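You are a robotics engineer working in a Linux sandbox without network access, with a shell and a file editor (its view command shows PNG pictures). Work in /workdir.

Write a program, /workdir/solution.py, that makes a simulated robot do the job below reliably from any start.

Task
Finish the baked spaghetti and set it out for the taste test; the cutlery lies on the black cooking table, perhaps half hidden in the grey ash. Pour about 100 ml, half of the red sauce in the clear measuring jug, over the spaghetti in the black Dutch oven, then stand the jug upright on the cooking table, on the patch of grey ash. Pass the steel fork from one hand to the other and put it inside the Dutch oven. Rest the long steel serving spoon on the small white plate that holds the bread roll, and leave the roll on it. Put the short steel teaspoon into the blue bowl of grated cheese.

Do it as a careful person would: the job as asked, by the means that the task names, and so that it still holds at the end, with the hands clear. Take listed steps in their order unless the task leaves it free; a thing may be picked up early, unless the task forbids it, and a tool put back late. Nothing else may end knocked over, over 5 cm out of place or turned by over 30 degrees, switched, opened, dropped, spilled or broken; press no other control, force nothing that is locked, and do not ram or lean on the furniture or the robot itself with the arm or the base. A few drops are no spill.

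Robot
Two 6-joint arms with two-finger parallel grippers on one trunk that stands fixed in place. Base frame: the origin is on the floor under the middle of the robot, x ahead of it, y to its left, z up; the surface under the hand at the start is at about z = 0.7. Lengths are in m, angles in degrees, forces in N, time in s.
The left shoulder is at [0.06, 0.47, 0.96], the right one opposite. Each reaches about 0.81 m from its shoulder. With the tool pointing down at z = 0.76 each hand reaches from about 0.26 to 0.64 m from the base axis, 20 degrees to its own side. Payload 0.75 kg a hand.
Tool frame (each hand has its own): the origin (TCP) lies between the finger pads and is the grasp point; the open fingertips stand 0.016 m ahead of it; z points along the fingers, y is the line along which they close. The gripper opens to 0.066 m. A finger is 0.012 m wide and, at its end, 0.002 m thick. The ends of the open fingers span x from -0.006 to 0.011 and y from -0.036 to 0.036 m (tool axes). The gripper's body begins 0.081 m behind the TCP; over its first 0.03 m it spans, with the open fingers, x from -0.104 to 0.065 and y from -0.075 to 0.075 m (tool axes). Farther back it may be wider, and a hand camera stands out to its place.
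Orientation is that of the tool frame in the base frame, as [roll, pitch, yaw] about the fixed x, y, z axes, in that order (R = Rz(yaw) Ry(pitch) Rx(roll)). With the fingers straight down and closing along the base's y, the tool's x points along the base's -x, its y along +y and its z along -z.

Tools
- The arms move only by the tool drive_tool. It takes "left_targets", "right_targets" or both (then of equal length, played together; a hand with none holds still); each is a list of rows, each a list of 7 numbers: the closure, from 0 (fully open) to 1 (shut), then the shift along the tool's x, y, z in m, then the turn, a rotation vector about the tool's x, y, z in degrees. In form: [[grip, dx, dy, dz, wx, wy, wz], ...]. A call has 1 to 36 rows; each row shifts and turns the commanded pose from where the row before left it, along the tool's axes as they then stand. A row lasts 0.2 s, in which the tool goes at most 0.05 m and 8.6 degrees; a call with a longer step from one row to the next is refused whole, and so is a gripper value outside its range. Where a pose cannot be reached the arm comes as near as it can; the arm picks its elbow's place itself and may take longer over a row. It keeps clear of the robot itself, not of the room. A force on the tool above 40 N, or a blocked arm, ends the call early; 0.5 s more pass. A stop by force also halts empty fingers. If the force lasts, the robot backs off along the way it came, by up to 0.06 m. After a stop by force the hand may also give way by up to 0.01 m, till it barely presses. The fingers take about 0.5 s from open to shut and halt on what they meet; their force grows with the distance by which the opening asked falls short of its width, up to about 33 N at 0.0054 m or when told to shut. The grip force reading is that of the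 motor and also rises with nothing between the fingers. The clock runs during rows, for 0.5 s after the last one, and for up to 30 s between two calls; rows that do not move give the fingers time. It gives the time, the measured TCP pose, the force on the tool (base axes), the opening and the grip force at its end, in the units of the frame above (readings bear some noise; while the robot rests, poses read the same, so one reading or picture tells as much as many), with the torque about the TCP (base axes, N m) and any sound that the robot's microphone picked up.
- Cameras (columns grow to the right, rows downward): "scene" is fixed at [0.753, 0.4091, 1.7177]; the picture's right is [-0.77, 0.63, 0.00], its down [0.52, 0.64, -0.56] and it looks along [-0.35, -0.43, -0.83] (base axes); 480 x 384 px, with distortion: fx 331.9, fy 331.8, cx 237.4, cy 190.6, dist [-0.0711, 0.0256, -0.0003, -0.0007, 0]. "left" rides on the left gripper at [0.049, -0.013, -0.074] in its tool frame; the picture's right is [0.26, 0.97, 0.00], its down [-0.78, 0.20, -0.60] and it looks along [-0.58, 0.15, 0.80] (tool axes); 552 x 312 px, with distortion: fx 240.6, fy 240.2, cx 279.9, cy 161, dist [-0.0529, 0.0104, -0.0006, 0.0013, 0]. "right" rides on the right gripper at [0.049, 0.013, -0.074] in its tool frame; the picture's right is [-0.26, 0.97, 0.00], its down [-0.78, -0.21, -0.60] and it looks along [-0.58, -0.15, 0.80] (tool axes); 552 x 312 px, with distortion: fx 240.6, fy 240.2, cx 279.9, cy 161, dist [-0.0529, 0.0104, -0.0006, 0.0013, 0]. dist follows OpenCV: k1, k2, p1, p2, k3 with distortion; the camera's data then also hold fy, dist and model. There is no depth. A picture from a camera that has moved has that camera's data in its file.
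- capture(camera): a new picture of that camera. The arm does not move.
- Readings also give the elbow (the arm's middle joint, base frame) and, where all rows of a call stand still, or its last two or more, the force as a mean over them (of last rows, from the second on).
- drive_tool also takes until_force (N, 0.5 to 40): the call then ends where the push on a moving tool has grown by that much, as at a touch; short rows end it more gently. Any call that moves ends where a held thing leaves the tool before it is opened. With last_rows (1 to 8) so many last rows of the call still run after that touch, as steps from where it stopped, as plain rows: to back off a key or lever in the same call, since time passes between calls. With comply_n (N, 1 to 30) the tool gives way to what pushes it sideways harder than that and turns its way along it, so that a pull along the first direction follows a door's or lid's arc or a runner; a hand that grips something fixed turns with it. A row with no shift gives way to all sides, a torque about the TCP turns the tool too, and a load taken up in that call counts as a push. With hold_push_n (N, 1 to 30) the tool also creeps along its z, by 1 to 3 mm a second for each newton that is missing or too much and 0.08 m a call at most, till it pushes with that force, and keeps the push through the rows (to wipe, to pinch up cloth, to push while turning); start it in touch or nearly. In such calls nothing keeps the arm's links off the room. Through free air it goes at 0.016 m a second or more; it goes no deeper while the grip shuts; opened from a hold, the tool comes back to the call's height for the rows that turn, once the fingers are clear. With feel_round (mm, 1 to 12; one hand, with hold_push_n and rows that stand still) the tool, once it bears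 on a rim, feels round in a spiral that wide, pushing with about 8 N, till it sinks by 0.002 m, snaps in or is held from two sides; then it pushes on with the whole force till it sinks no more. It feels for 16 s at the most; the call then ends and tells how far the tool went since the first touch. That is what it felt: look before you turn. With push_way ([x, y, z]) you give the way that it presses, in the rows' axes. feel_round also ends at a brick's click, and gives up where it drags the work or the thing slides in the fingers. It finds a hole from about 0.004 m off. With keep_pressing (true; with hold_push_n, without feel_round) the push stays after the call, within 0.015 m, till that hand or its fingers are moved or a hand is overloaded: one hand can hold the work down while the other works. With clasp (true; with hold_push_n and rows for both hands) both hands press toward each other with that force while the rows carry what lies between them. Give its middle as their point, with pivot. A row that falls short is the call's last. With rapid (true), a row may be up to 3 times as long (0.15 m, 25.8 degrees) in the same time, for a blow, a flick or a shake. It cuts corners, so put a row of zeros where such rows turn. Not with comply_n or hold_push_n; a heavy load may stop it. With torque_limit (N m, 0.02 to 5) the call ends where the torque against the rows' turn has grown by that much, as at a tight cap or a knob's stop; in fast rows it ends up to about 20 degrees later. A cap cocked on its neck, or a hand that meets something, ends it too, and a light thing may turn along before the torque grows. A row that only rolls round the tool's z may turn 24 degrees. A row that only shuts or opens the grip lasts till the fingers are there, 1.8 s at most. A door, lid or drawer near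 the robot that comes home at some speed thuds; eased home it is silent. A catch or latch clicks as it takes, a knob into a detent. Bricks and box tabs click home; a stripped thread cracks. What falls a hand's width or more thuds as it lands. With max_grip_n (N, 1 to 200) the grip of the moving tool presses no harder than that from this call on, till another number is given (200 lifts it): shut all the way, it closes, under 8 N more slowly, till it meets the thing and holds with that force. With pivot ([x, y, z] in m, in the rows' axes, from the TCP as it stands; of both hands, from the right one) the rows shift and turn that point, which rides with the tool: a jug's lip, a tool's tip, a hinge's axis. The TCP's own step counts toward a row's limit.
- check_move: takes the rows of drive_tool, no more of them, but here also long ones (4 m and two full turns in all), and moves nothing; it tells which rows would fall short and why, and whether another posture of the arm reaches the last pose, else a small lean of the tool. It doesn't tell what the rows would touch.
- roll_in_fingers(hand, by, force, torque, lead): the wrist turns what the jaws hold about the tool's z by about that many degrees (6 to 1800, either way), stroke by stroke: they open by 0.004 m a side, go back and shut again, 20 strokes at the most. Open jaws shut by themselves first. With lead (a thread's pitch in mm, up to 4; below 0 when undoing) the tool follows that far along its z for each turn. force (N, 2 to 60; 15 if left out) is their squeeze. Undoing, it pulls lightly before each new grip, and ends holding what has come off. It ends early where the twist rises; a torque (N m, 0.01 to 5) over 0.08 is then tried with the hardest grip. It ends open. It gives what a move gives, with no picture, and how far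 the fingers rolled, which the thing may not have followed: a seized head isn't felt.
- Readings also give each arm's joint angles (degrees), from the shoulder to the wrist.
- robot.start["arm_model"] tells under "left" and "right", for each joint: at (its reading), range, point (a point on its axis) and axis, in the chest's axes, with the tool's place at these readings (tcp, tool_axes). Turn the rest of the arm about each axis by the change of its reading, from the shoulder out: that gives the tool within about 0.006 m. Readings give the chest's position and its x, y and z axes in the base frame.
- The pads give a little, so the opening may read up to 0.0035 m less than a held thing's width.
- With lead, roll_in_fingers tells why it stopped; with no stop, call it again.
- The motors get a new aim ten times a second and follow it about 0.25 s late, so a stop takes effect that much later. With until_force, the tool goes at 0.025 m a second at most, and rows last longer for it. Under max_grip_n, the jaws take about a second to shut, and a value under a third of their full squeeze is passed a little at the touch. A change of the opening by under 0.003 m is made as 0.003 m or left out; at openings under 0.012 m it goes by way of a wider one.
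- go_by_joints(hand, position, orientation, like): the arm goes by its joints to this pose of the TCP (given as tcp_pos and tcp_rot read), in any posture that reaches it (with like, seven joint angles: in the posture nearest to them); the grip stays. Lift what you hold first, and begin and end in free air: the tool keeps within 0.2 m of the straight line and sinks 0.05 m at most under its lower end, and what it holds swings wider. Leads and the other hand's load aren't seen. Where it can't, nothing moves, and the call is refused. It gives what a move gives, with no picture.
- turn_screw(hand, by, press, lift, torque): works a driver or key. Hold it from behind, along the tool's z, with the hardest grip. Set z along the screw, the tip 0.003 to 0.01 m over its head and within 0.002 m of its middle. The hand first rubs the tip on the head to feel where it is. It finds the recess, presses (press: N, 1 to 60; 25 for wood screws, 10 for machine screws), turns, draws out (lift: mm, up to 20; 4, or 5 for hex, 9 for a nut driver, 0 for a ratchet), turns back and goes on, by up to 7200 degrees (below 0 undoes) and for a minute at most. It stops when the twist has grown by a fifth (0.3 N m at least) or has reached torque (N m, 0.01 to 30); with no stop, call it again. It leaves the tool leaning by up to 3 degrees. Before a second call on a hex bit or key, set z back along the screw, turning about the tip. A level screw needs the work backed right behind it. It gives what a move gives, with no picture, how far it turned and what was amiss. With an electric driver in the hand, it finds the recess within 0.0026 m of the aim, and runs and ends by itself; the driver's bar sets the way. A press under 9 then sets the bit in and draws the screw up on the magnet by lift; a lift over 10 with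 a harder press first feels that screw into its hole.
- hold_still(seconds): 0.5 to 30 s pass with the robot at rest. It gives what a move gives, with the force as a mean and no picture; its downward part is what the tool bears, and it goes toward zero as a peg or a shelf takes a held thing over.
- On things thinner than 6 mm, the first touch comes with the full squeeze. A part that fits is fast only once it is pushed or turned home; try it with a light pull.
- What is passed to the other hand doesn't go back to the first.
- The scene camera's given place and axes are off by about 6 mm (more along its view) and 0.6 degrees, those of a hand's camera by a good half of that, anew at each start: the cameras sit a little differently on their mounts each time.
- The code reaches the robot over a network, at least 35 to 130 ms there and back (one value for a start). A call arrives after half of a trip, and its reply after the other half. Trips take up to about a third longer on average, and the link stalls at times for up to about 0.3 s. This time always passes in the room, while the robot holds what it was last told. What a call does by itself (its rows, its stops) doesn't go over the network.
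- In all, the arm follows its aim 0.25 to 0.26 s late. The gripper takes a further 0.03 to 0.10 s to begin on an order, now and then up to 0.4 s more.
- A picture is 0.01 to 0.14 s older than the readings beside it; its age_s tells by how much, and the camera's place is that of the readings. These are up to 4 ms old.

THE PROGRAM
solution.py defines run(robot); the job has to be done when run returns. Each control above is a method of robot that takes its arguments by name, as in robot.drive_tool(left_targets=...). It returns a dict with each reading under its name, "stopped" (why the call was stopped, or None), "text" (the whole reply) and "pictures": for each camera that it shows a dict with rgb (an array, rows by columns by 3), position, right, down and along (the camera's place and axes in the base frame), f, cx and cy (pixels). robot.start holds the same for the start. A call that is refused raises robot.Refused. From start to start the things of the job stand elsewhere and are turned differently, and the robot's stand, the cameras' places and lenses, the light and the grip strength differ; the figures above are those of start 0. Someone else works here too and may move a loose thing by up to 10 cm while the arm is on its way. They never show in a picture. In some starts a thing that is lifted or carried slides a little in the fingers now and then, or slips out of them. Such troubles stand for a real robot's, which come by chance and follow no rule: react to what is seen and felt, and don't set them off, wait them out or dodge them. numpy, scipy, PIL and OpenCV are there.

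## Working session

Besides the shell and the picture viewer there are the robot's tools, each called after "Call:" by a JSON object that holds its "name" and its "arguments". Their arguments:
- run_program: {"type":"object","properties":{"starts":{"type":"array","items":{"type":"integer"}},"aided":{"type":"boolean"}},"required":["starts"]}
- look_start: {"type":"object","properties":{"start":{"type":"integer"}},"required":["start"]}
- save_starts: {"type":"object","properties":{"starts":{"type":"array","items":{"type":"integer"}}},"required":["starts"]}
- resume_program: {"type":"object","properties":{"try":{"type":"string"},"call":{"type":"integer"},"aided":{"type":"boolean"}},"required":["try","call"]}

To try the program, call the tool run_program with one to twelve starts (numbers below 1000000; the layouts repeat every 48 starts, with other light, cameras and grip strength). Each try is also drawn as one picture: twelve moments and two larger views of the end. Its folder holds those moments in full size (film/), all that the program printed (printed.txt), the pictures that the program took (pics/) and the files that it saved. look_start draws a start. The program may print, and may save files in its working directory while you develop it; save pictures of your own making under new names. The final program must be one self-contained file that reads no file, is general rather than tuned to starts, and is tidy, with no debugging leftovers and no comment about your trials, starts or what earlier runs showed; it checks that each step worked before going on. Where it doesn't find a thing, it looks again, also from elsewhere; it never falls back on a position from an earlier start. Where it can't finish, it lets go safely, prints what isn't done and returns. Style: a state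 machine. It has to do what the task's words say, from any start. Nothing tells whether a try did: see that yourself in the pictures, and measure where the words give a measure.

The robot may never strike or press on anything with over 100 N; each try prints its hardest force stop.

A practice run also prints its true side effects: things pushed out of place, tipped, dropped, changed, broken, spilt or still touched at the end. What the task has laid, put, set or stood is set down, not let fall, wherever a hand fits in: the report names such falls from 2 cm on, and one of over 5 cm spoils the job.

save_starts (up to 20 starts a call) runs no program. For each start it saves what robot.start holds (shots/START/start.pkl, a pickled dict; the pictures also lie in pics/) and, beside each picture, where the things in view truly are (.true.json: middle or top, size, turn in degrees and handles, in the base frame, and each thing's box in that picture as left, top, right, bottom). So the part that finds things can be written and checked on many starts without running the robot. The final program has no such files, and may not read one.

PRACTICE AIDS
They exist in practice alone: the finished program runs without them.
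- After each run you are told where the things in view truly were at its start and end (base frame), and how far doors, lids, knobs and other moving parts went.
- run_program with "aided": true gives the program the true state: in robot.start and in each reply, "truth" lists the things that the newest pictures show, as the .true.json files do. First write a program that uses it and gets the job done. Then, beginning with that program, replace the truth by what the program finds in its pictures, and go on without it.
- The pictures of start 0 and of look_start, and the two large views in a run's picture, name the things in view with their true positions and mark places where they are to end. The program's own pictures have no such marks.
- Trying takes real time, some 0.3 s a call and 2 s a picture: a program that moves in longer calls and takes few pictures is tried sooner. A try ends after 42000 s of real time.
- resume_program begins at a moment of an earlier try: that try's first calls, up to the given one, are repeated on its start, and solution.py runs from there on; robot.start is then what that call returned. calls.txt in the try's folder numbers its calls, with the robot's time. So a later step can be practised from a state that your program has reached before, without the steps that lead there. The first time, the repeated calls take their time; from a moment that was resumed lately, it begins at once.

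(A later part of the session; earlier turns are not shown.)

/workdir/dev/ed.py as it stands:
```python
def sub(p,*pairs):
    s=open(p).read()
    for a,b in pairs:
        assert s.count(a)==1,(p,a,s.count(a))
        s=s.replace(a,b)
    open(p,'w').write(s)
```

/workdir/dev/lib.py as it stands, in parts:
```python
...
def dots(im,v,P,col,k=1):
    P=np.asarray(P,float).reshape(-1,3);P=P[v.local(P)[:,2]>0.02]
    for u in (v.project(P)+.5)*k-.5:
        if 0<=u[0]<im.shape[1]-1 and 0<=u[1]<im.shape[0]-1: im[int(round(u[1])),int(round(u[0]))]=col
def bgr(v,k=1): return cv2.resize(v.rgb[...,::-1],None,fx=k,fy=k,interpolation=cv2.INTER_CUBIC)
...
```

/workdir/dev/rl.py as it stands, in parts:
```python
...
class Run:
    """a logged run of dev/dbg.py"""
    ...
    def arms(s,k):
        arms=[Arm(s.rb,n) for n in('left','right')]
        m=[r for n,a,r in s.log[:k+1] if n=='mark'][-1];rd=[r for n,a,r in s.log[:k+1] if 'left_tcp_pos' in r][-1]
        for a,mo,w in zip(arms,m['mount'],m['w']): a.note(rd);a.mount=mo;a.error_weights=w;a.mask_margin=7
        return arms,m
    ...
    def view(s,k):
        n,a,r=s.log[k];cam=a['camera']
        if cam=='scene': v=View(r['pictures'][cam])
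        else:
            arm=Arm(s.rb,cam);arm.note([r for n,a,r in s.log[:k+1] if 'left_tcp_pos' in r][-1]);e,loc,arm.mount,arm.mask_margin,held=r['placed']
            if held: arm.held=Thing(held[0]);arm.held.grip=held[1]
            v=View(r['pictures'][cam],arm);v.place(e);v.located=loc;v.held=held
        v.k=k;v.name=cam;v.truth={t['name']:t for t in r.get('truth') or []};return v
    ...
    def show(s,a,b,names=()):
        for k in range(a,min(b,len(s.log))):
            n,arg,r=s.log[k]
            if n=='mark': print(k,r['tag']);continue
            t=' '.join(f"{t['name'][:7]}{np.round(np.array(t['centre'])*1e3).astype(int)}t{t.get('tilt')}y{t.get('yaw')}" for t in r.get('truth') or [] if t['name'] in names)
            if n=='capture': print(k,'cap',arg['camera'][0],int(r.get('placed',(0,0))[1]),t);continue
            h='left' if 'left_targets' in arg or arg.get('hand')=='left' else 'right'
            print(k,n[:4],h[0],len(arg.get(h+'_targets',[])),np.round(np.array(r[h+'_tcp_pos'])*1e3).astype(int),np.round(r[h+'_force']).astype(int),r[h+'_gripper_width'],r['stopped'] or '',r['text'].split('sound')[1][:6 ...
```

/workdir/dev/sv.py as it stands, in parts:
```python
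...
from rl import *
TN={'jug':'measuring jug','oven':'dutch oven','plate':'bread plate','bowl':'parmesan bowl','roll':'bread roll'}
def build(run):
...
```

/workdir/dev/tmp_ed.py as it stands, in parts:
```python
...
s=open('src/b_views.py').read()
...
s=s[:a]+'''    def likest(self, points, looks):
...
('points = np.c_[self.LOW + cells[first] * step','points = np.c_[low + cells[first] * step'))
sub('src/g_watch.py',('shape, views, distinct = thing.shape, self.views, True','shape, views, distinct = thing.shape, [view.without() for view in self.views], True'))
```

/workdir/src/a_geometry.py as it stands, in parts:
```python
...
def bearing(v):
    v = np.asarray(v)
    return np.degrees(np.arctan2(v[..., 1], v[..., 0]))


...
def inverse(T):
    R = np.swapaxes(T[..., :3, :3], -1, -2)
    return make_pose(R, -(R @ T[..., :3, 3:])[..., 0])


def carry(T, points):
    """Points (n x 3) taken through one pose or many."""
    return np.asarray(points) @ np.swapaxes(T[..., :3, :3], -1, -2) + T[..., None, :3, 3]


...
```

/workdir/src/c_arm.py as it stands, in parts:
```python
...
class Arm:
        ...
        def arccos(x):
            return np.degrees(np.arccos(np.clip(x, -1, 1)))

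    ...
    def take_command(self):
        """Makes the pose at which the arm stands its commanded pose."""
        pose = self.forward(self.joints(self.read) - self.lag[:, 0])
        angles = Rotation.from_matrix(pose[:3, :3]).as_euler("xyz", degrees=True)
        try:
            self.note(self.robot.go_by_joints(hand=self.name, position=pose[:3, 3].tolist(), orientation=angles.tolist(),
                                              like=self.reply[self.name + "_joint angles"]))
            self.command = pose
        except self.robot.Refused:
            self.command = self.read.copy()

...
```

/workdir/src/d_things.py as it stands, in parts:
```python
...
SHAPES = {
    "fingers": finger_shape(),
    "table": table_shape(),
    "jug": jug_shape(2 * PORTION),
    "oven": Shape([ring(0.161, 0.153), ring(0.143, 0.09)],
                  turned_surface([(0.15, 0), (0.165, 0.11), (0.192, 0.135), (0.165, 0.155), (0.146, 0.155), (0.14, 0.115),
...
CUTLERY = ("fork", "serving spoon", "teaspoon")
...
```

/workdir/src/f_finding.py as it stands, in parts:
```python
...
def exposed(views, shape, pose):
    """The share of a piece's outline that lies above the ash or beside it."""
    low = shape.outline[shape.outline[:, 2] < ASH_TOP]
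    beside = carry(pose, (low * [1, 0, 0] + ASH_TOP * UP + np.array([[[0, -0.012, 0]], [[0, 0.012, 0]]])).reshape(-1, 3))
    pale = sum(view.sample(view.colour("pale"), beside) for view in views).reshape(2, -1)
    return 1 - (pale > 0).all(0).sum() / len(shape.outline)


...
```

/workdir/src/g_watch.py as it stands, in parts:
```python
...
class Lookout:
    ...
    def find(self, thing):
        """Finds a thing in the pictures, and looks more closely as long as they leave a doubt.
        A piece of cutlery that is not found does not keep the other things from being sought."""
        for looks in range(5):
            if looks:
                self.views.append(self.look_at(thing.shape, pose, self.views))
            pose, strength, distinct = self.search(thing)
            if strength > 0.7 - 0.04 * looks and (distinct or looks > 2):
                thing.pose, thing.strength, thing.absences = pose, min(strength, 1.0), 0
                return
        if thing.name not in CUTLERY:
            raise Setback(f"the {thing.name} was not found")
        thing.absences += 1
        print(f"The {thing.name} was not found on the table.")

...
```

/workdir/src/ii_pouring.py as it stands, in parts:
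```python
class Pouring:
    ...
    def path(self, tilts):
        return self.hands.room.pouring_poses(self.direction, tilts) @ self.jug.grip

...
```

View /workdir/dev/v.png

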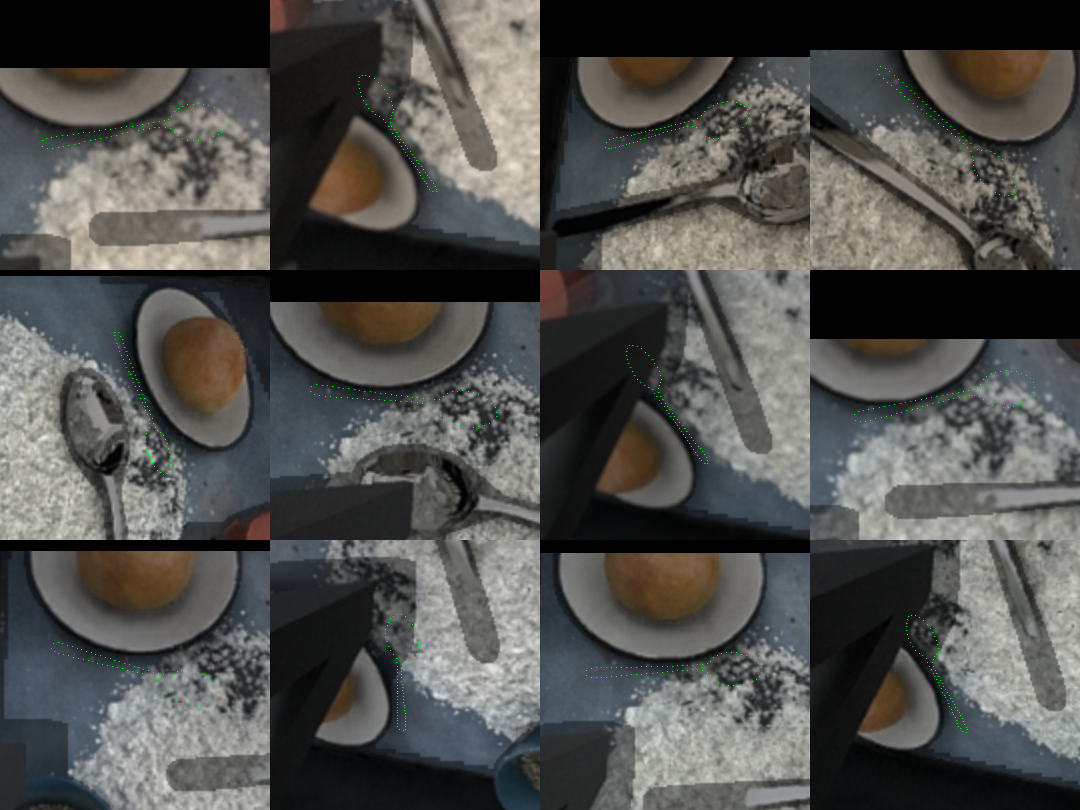

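```bash
cd /workdir && export OMP_NUM_THREADS=1 OPENBLAS_NUM_THREADS=1 && python3 - <<'EOF'
import sys; sys.path.insert(0,'/workdir/dev')
from ed import sub
sub('src/g_watch.py',
('''            if strength > 0.7 - 0.04 * looks and (distinct or looks > 2):
''','''            share = exposed(self.views, thing.shape, pose) if thing.name in CUTLERY else 1.0
            if strength > share * (0.7 - 0.05 * looks) and (distinct or looks > 2):
'''))
EOF
cat > /tmp/q.py <<'EOF'
import sys; sys.path.insert(0,'/workdir/dev')
from rl import *
R=Run('027_start63');a=R.find('>take_jug');b=R.find('>seek')
for k in range(a,b+1):
    n,arg,r=R.log[k]
    if n=='mark':
        if r['tag'] in('>put','<grasp','>let_go','>take','>recover'): p=r['things']['jug'][0];print(k,r['tag'],np.round(carry(p,[[.015,0,0]])[0]*1e3),round(float(bearing(p[:3,0]))))
    elif n=='capture': R.show(k,k+1,['measuring jug'])
    else:
        h='left' if 'left_targets' in arg or arg.get('hand')=='left' else 'right'
        print(k,n[:4],h[0],len(arg.get(h+'_targets',[])),np.round(np.array(r[h+'_tcp_pos'])*1e3).astype(int),np.round(r[h+'_force']).astype(int),r[h+'_gripper_width'],np.round(r[h+'_joint angles']).astype(int)[[0,1,3,4,5,6]],(r['stopped'] or '')[:18])
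EOF
python3 /tmp/q.py
```

```text
71 >take [270. -29. 700.] -180
72 driv l 29 [239  20 898] [-6 15 -2] 0.0355 [ 70  27  84  -3  65 -68] 
73 cap l 0 measuri[265 -30 772]t0y180.0
76 driv l 6 [240  13 854] [ 1 -3  6] 0.0355 [ 70  31  85  -4  59 -67] 
77 cap l 0 measuri[265 -30 772]t0y180.0
80 driv l 5 [242  12 823] [-1  0  5] 0.0355 [ 70  34  86  -4  55 -66] 
81 cap l 0 measuri[265 -30 772]t0y180.0
85 driv l 1 [242  12 823] [-2 -1  7] 0.0033 [ 70  34  86  -4  55 -66] 
86 <grasp [269. -30. 700.] -179
87 driv l 6 [240  18 834] [  1   0 -14] 0.0033 [ 70  34  85  -4  59 -66] 
89 >put [269. -30. 700.] -179
90 driv l 14 [239 -40 895] [-6 24 -5] 0.0037 [73 41 59 -6 79 -4] 
91 cap l 0 measuri[285 -36 819]t1y-119.0
92 driv l 7 [237 -43 849] [  1 -13  18] 0.0037 [73 44 63 -7 72 -3] 
93 driv l 3 [237 -44 849] [-2 -3 21] 0.0033 [73 43 64 -7 70 -3] 
94 driv l 3 [238 -45 849] [-11  21  18] 0.0033 [73 44 63 -7 72 -4] 
95 driv l 3 [238 -45 849] [-10  13  26] 0.0033 [73 44 63 -7 71 -3] 
96 driv l 10 [238 -50 849] [-2  8 -3] 0.0033 [74 44 63 -7 70 -3] stopped in row 9 (
97 go_b l 0 [238 -50 849] [-3  3 12] 0.0033 [74 44 63 -7 70 -3] 
98 >recover [269. -30. 700.] -179
101 >put [269. -30. 700.] -179
102 driv l 4 [242 -37 876] [ -1  -1 -13] 0.0037 [73 44 58 -6 80 -4] 
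103 cap l 1 measuri[287 -24 801]t9y-119.0
104 driv l 6 [227 -50 844] [ -4 -16  29] 0.0048 [74 45 63 -6 71 -4] 
105 driv l 4 [227 -50 844] [ -5 -22  31] 0.0048 [74 44 63 -6 71 -3] 
106 driv l 4 [229 -48 845] [-2  8  1] 0.0044 [74 44 63 -7 71 -4] stopped in row 4 (
107 go_b l 0 [230 -47 846] [-4 -4 12] 0.0044 [74 44 63 -7 71 -4] 
108 >recover [269. -30. 700.] -179
111 >put [269. -30. 700.] -179
112 driv l 4 [251 -34 885] [  0  -3 -13] 0.0033 [72 42 59 -7 80 -4] 
113 cap l 0 measuri[292 -12 813]t15y-117.0
114 driv l 7 [239 -42 841] [-2 -8 20] 0.0044 [73 45 63 -7 71 -3] 
115 driv l 8 [240 -45 833] [0 0 0] 0.0056 [73 45 64 -7 69 -4] stopped in row 8 (
116 go_b l 0 [240 -45 833] [-3 -3  8] 0.0056 [73 45 64 -7 69 -4] 
117 >recover [269. -30. 700.] -179
120 >put [269. -30. 700.] -179
121 driv l 5 [246 -39 892] [  0  -2 -12] 0.0037 [72 42 58 -7 80 -4] 
122 cap l 1 measuri[282  -5 823]t28y-118.0
123 driv l 8 [242 -38 836] [  2 -16  22] 0.0041 [73 45 63 -7 72 -4] 
124 driv l 3 [245 -36 838] [  8 -24  -4] 0.0037 [72 44 64 -7 71 -4] 
125 driv l 3 [243 -41 836] [-6 16  7] 0.0041 [73 45 63 -7 71 -3] 
126 driv l 3 [242 -38 838] [  8 -24  -5] 0.0041 [73 45 64 -7 71 -4] 
127 driv l 7 [241 -43 836] [-1  0 27] 0.0041 [73 45 64 -7 69 -3] 
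128 >let_go [290. -41. 700.] -120
129 driv l 1 [241 -44 836] [-1  3 -1] 0.02 [73 45 64 -7 69 -3] 
130 driv l 9 [236 -39 909] [ 0 -1 -8] 0.02 [74 39 60 -7 79 -3] 
135 >take [290. -41. 700.] -120
136 driv l 16 [ 277  473 1116] [ -8   0 -10] 0.02 [  1 -25 104  -2 102   3] 
137 driv r 25 [ 263 -106  880] [2 3 5] 0.0659 [ 62  20  98  -3  64 -91] 
138 cap r 1 measuri[265  60 775]t4y-114.0
140 >recover [290. -41. 700.] -120
```

```bash
cd /workdir && export OMP_NUM_THREADS=1 OPENBLAS_NUM_THREADS=1 && cat > dev/t71.py <<'EOF'
from rl import *
TN={'jug':'measuring jug'}
res={}
for run in sys.argv[1:]:
    R=Run(run);off={};o=''
    for k,(n,a,r) in enumerate(R.log):
        if n=='mark':
            m=r
            if r['tag']=='<grasp':
                for h in r['held']:
                    if h and r['things'][h][1] is not None and h in last: off[h]=last[h]-carry(r['things'][h][0],[[.015*(h=='jug'),0,SHAPES[h].height/2]])[0] if h not in off or 'pass' not in st else off[h]
            if r['tag'][0]=='>' and r['tag'][1:] in [s.value for s in State]: st=r['tag']
            continue
        if n!='capture' or 'placed' not in r: continue
        T={t['name']:t for t in r.get('truth') or []};last={h:np.array(T[TN.get(h,h)]['centre']) for h in ('jug',*CUTLERY) if TN.get(h,h) in T}
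        held=r['placed'][4]
        if held and held[0] in last and held[0] in off and st!='>pour':
            v=R.view(k);h=held[0];p=v.true_tool@inverse(held[1]);d=last[h]-off[h]-carry(p,[[.015*(h=='jug'),0,SHAPES[h].height/2]])[0];dt=v.true_tool[:3,:3].T@d*1e3
            tilt=np.degrees(np.arccos(abs(p[2,2])));tt=T[TN.get(h,h)]['tilt'];tt=min(tt,180-tt)
            res.setdefault((h,v.name[0]),[]).append(np.r_[dt,tt-tilt])
            if np.linalg.norm(dt)>9 or abs(tt-tilt)>7: o+=f' {k}{h[:3]}{v.name[0]}{np.round(dt).astype(int)}t{tt:.0f}/{tilt:.0f}'
    if o: print(run[2:].replace('start',''),o)
for k,r in res.items(): r=np.array(r);print(k,len(r),'median',np.median(r,0),'mad',np.median(abs(r-np.median(r,0)),0)*1.48)
EOF
python3 dev/t71.py $(cd runs; ls -d 019_*/log.pkl 02[127]_*/log.pkl | cut -d/ -f1) | cut -c1-330
```

```text
9_12  307forr[  7   3 -10]t7/4 408serl[ -2  10 -10]t89/2
9_18  298forl[ 5 -2  2]t23/30
9_23  214forr[15  4 -6]t11/4
9_3  595teal[ 3  0 -3]t37/29
9_36  309forr[19  1  0]t15/4 354serl[ 1 -9 -5]t5/4
1_18  269serl[8 5 3]t13/2
1_26  181forr[-12   1  -8]t4/4
1_6  57teal[0 0 0]t15/0
2_13  236forr[  2  -1 -16]t4/4
2_14  224forr[1 6 9]t5/4 233forr[ 3  7 11]t52/58 235forr[-6  6 14]t36/28 237forr[-7  6 20]t33/45 242forr[ 0  8 20]t17/4 250forr[ 1  7 24]t20/4 259forr[ 3  8 21]t42/59 261forr[-6  5 21]t43/28 263forr[-6  6 23]t29/45 268forr[ 1  7 24]t20/4 276forr[ 1  8 26]t23/4
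2_41  235forr[-17   3  -9]t4/4
2_5  267forr[ -3   1 -10]t1/0
2_7  183jugl[ 5 -9  4]t1/1
2_9  168forr[ -2   0 -14]t3/4 253serr[-5  0  1]t14/3
7_55  176jugl[-9  0 -2]t0/0
7_63  91jugl[ 4  0 24]t1/0 103jugl[10  1 23]t9/3 113jugl[20  0 20]t15/1 122jugl[33 -5 17]t28/1 335serl[4 1 1]t17/3 341serl[ 6  8 -8]t89/3 382teal[ 0  2 -1]t58/45 384teal[ 1  3 -1]t41/30
7_64  212forr[-10   1 -10]t3/4
7_65  93serl[  5 -14   3]t86/0 271forr[9 1 1]t4/4 361serl[ 2 -1 -1]t14/4
7_72  233forr[  0  -3 -11]t4/4
7_73  164forr[-12   2   2]t3/3
7_83  234forr[ -9   5 -17]t4/4
7_89  280forr[-20   4  -5]t7/4
('jug', 'r') 35 median [-0.2  0.2 -1.9  0.6] mad [1.3 1.6 2.  0.4]
('serving spoon', 'l') 46 median [-0.1  1.  -0.4  1.8] mad [1.7 2.8 1.1 1.6]
('jug', 'l') 47 median [ 0.4 -0.8 -1.1  0.4] mad [4.  1.9 1.5 0.5]
('fork', 'l') 52 median [ 3.2 -1.  -0.8 -0.1] mad [3.5 1.4 2.5 0.7]
('fork', 'r') 43 median [0.8 1.3 0.1 0.5] mad [ 3.9  4.3 11.5  1.4]
('teaspoon', 'l') 84 median [ 0.4 -0.5 -0.   0.9] mad [1.8 2.  1.  1.8]
('serving spoon', 'r') 2 median [-2.3 -0.2 -0.3  6.9] mad [3.3 0.8 1.4 6.3]
```

```bash
cd /workdir && export OMP_NUM_THREADS=1 OPENBLAS_NUM_THREADS=1 && cat > /tmp/q.py <<'EOF'
import sys; sys.path.insert(0,'/workdir/dev')
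from rl import *
ims=[]
for run,ks in (('027_start63',(91,122,335,341,382)),('027_start65',(93,361)),('019_start12',(408,)),('022_start14',(224,250)),('021_start6',(57,)),('022_start9',(253,))):
    R=Run(run)
    for k in ks:
        v=R.view(k);h=v.name;g=[q for q,t in R.marks if t=='<grasp' and q<k][-1]
        print(run[9:],k,v.held[0],[round(r[h+'_gripper_width']*1e3,1) for n,a,r in R.log[g-1:k+6] if h+'_targets' in a])
        im=bgr(v);dots(im,v,carry(v.true_tool@inverse(v.held[1]),SHAPES[v.held[0]].outline),(0,255,0));ims.append(cv2.resize(im,None,fx=.75,fy=.75,interpolation=cv2.INTER_AREA))
cv2.imwrite('dev/v.png',np.vstack([np.hstack(ims[i:i+3]) for i in range(0,12,3)]))
EOF
python3 /tmp/q.py
```

```text
63 91 jug [3.3, 3.3, 3.7, 3.7, 3.3, 3.3, 3.3, 3.3]
63 122 jug [3.3, 3.3, 3.7, 3.7, 3.3, 3.3, 3.3, 3.3, 3.7, 4.8, 4.8, 4.4, 3.3, 4.4, 5.6, 3.7, 4.1, 3.7, 4.1, 4.1, 4.1]
63 335 serving spoon [7.8, 8.1, 7.8, 2.2, 2.2]
63 341 serving spoon [7.8, 8.1, 7.8, 2.2, 2.2, 2.2, 2.2, 2.2]
63 382 teaspoon [4.4, 4.4, 4.4, 4.4, 4.4, 4.4]
65 93 serving spoon [9.9, 9.9, 1.7, 1.7, 1.9, 17.9, 17.9]
65 361 serving spoon [7.2, 7.2, 7.3, 7.3, 7.3, 7.3, 7.3, 7.3]
12 408 serving spoon [1.4, 1.4, 1.4, 1.4, 1.4, 17.5]
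14 224 fork [9.4, 9.4]
14 250 fork [9.4, 9.4, 9.2, 9.2, 9.1, 9.1, 9.1]
6 57 teaspoon [4.6, 4.6, 4.6, 4.6, 4.6, 18.5, 18.5]
9 253 serving spoon [8.4, 8.4, 8.4, 8.4, 8.4, 8.4]
```

View /workdir/dev/v.png

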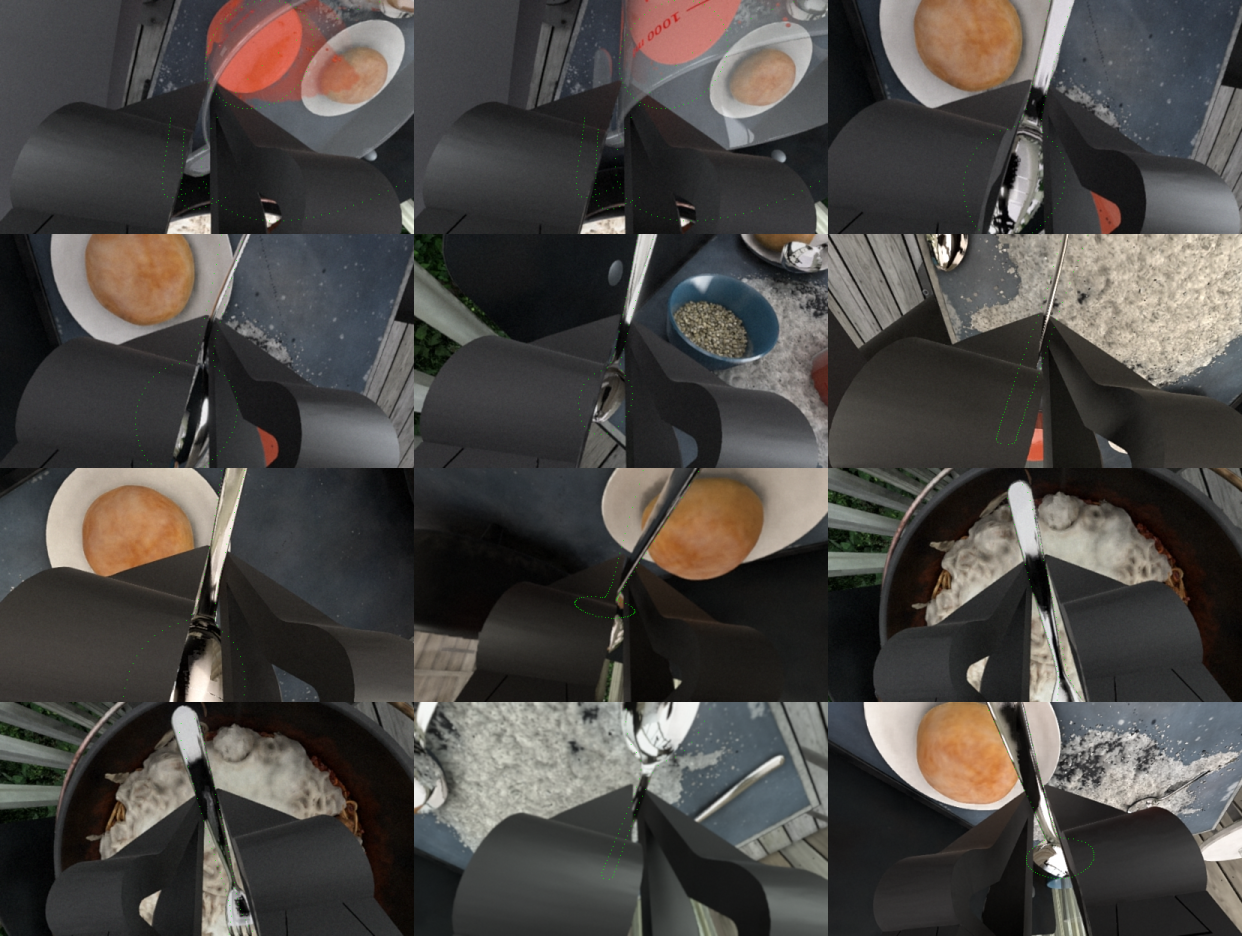

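```bash
cd /workdir; wc -l src/*.py
```

```text
   108 src/a_geometry.py
   325 src/b_views.py
   280 src/c_arm.py
   250 src/d_things.py
   166 src/e_room.py
   262 src/ee_plans.py
   200 src/f_finding.py
   193 src/g_watch.py
   107 src/h_sauce.py
    13 src/head.py
   157 src/i_handling.py
    45 src/ii_pouring.py
   194 src/j_job.py
  2300 total
```

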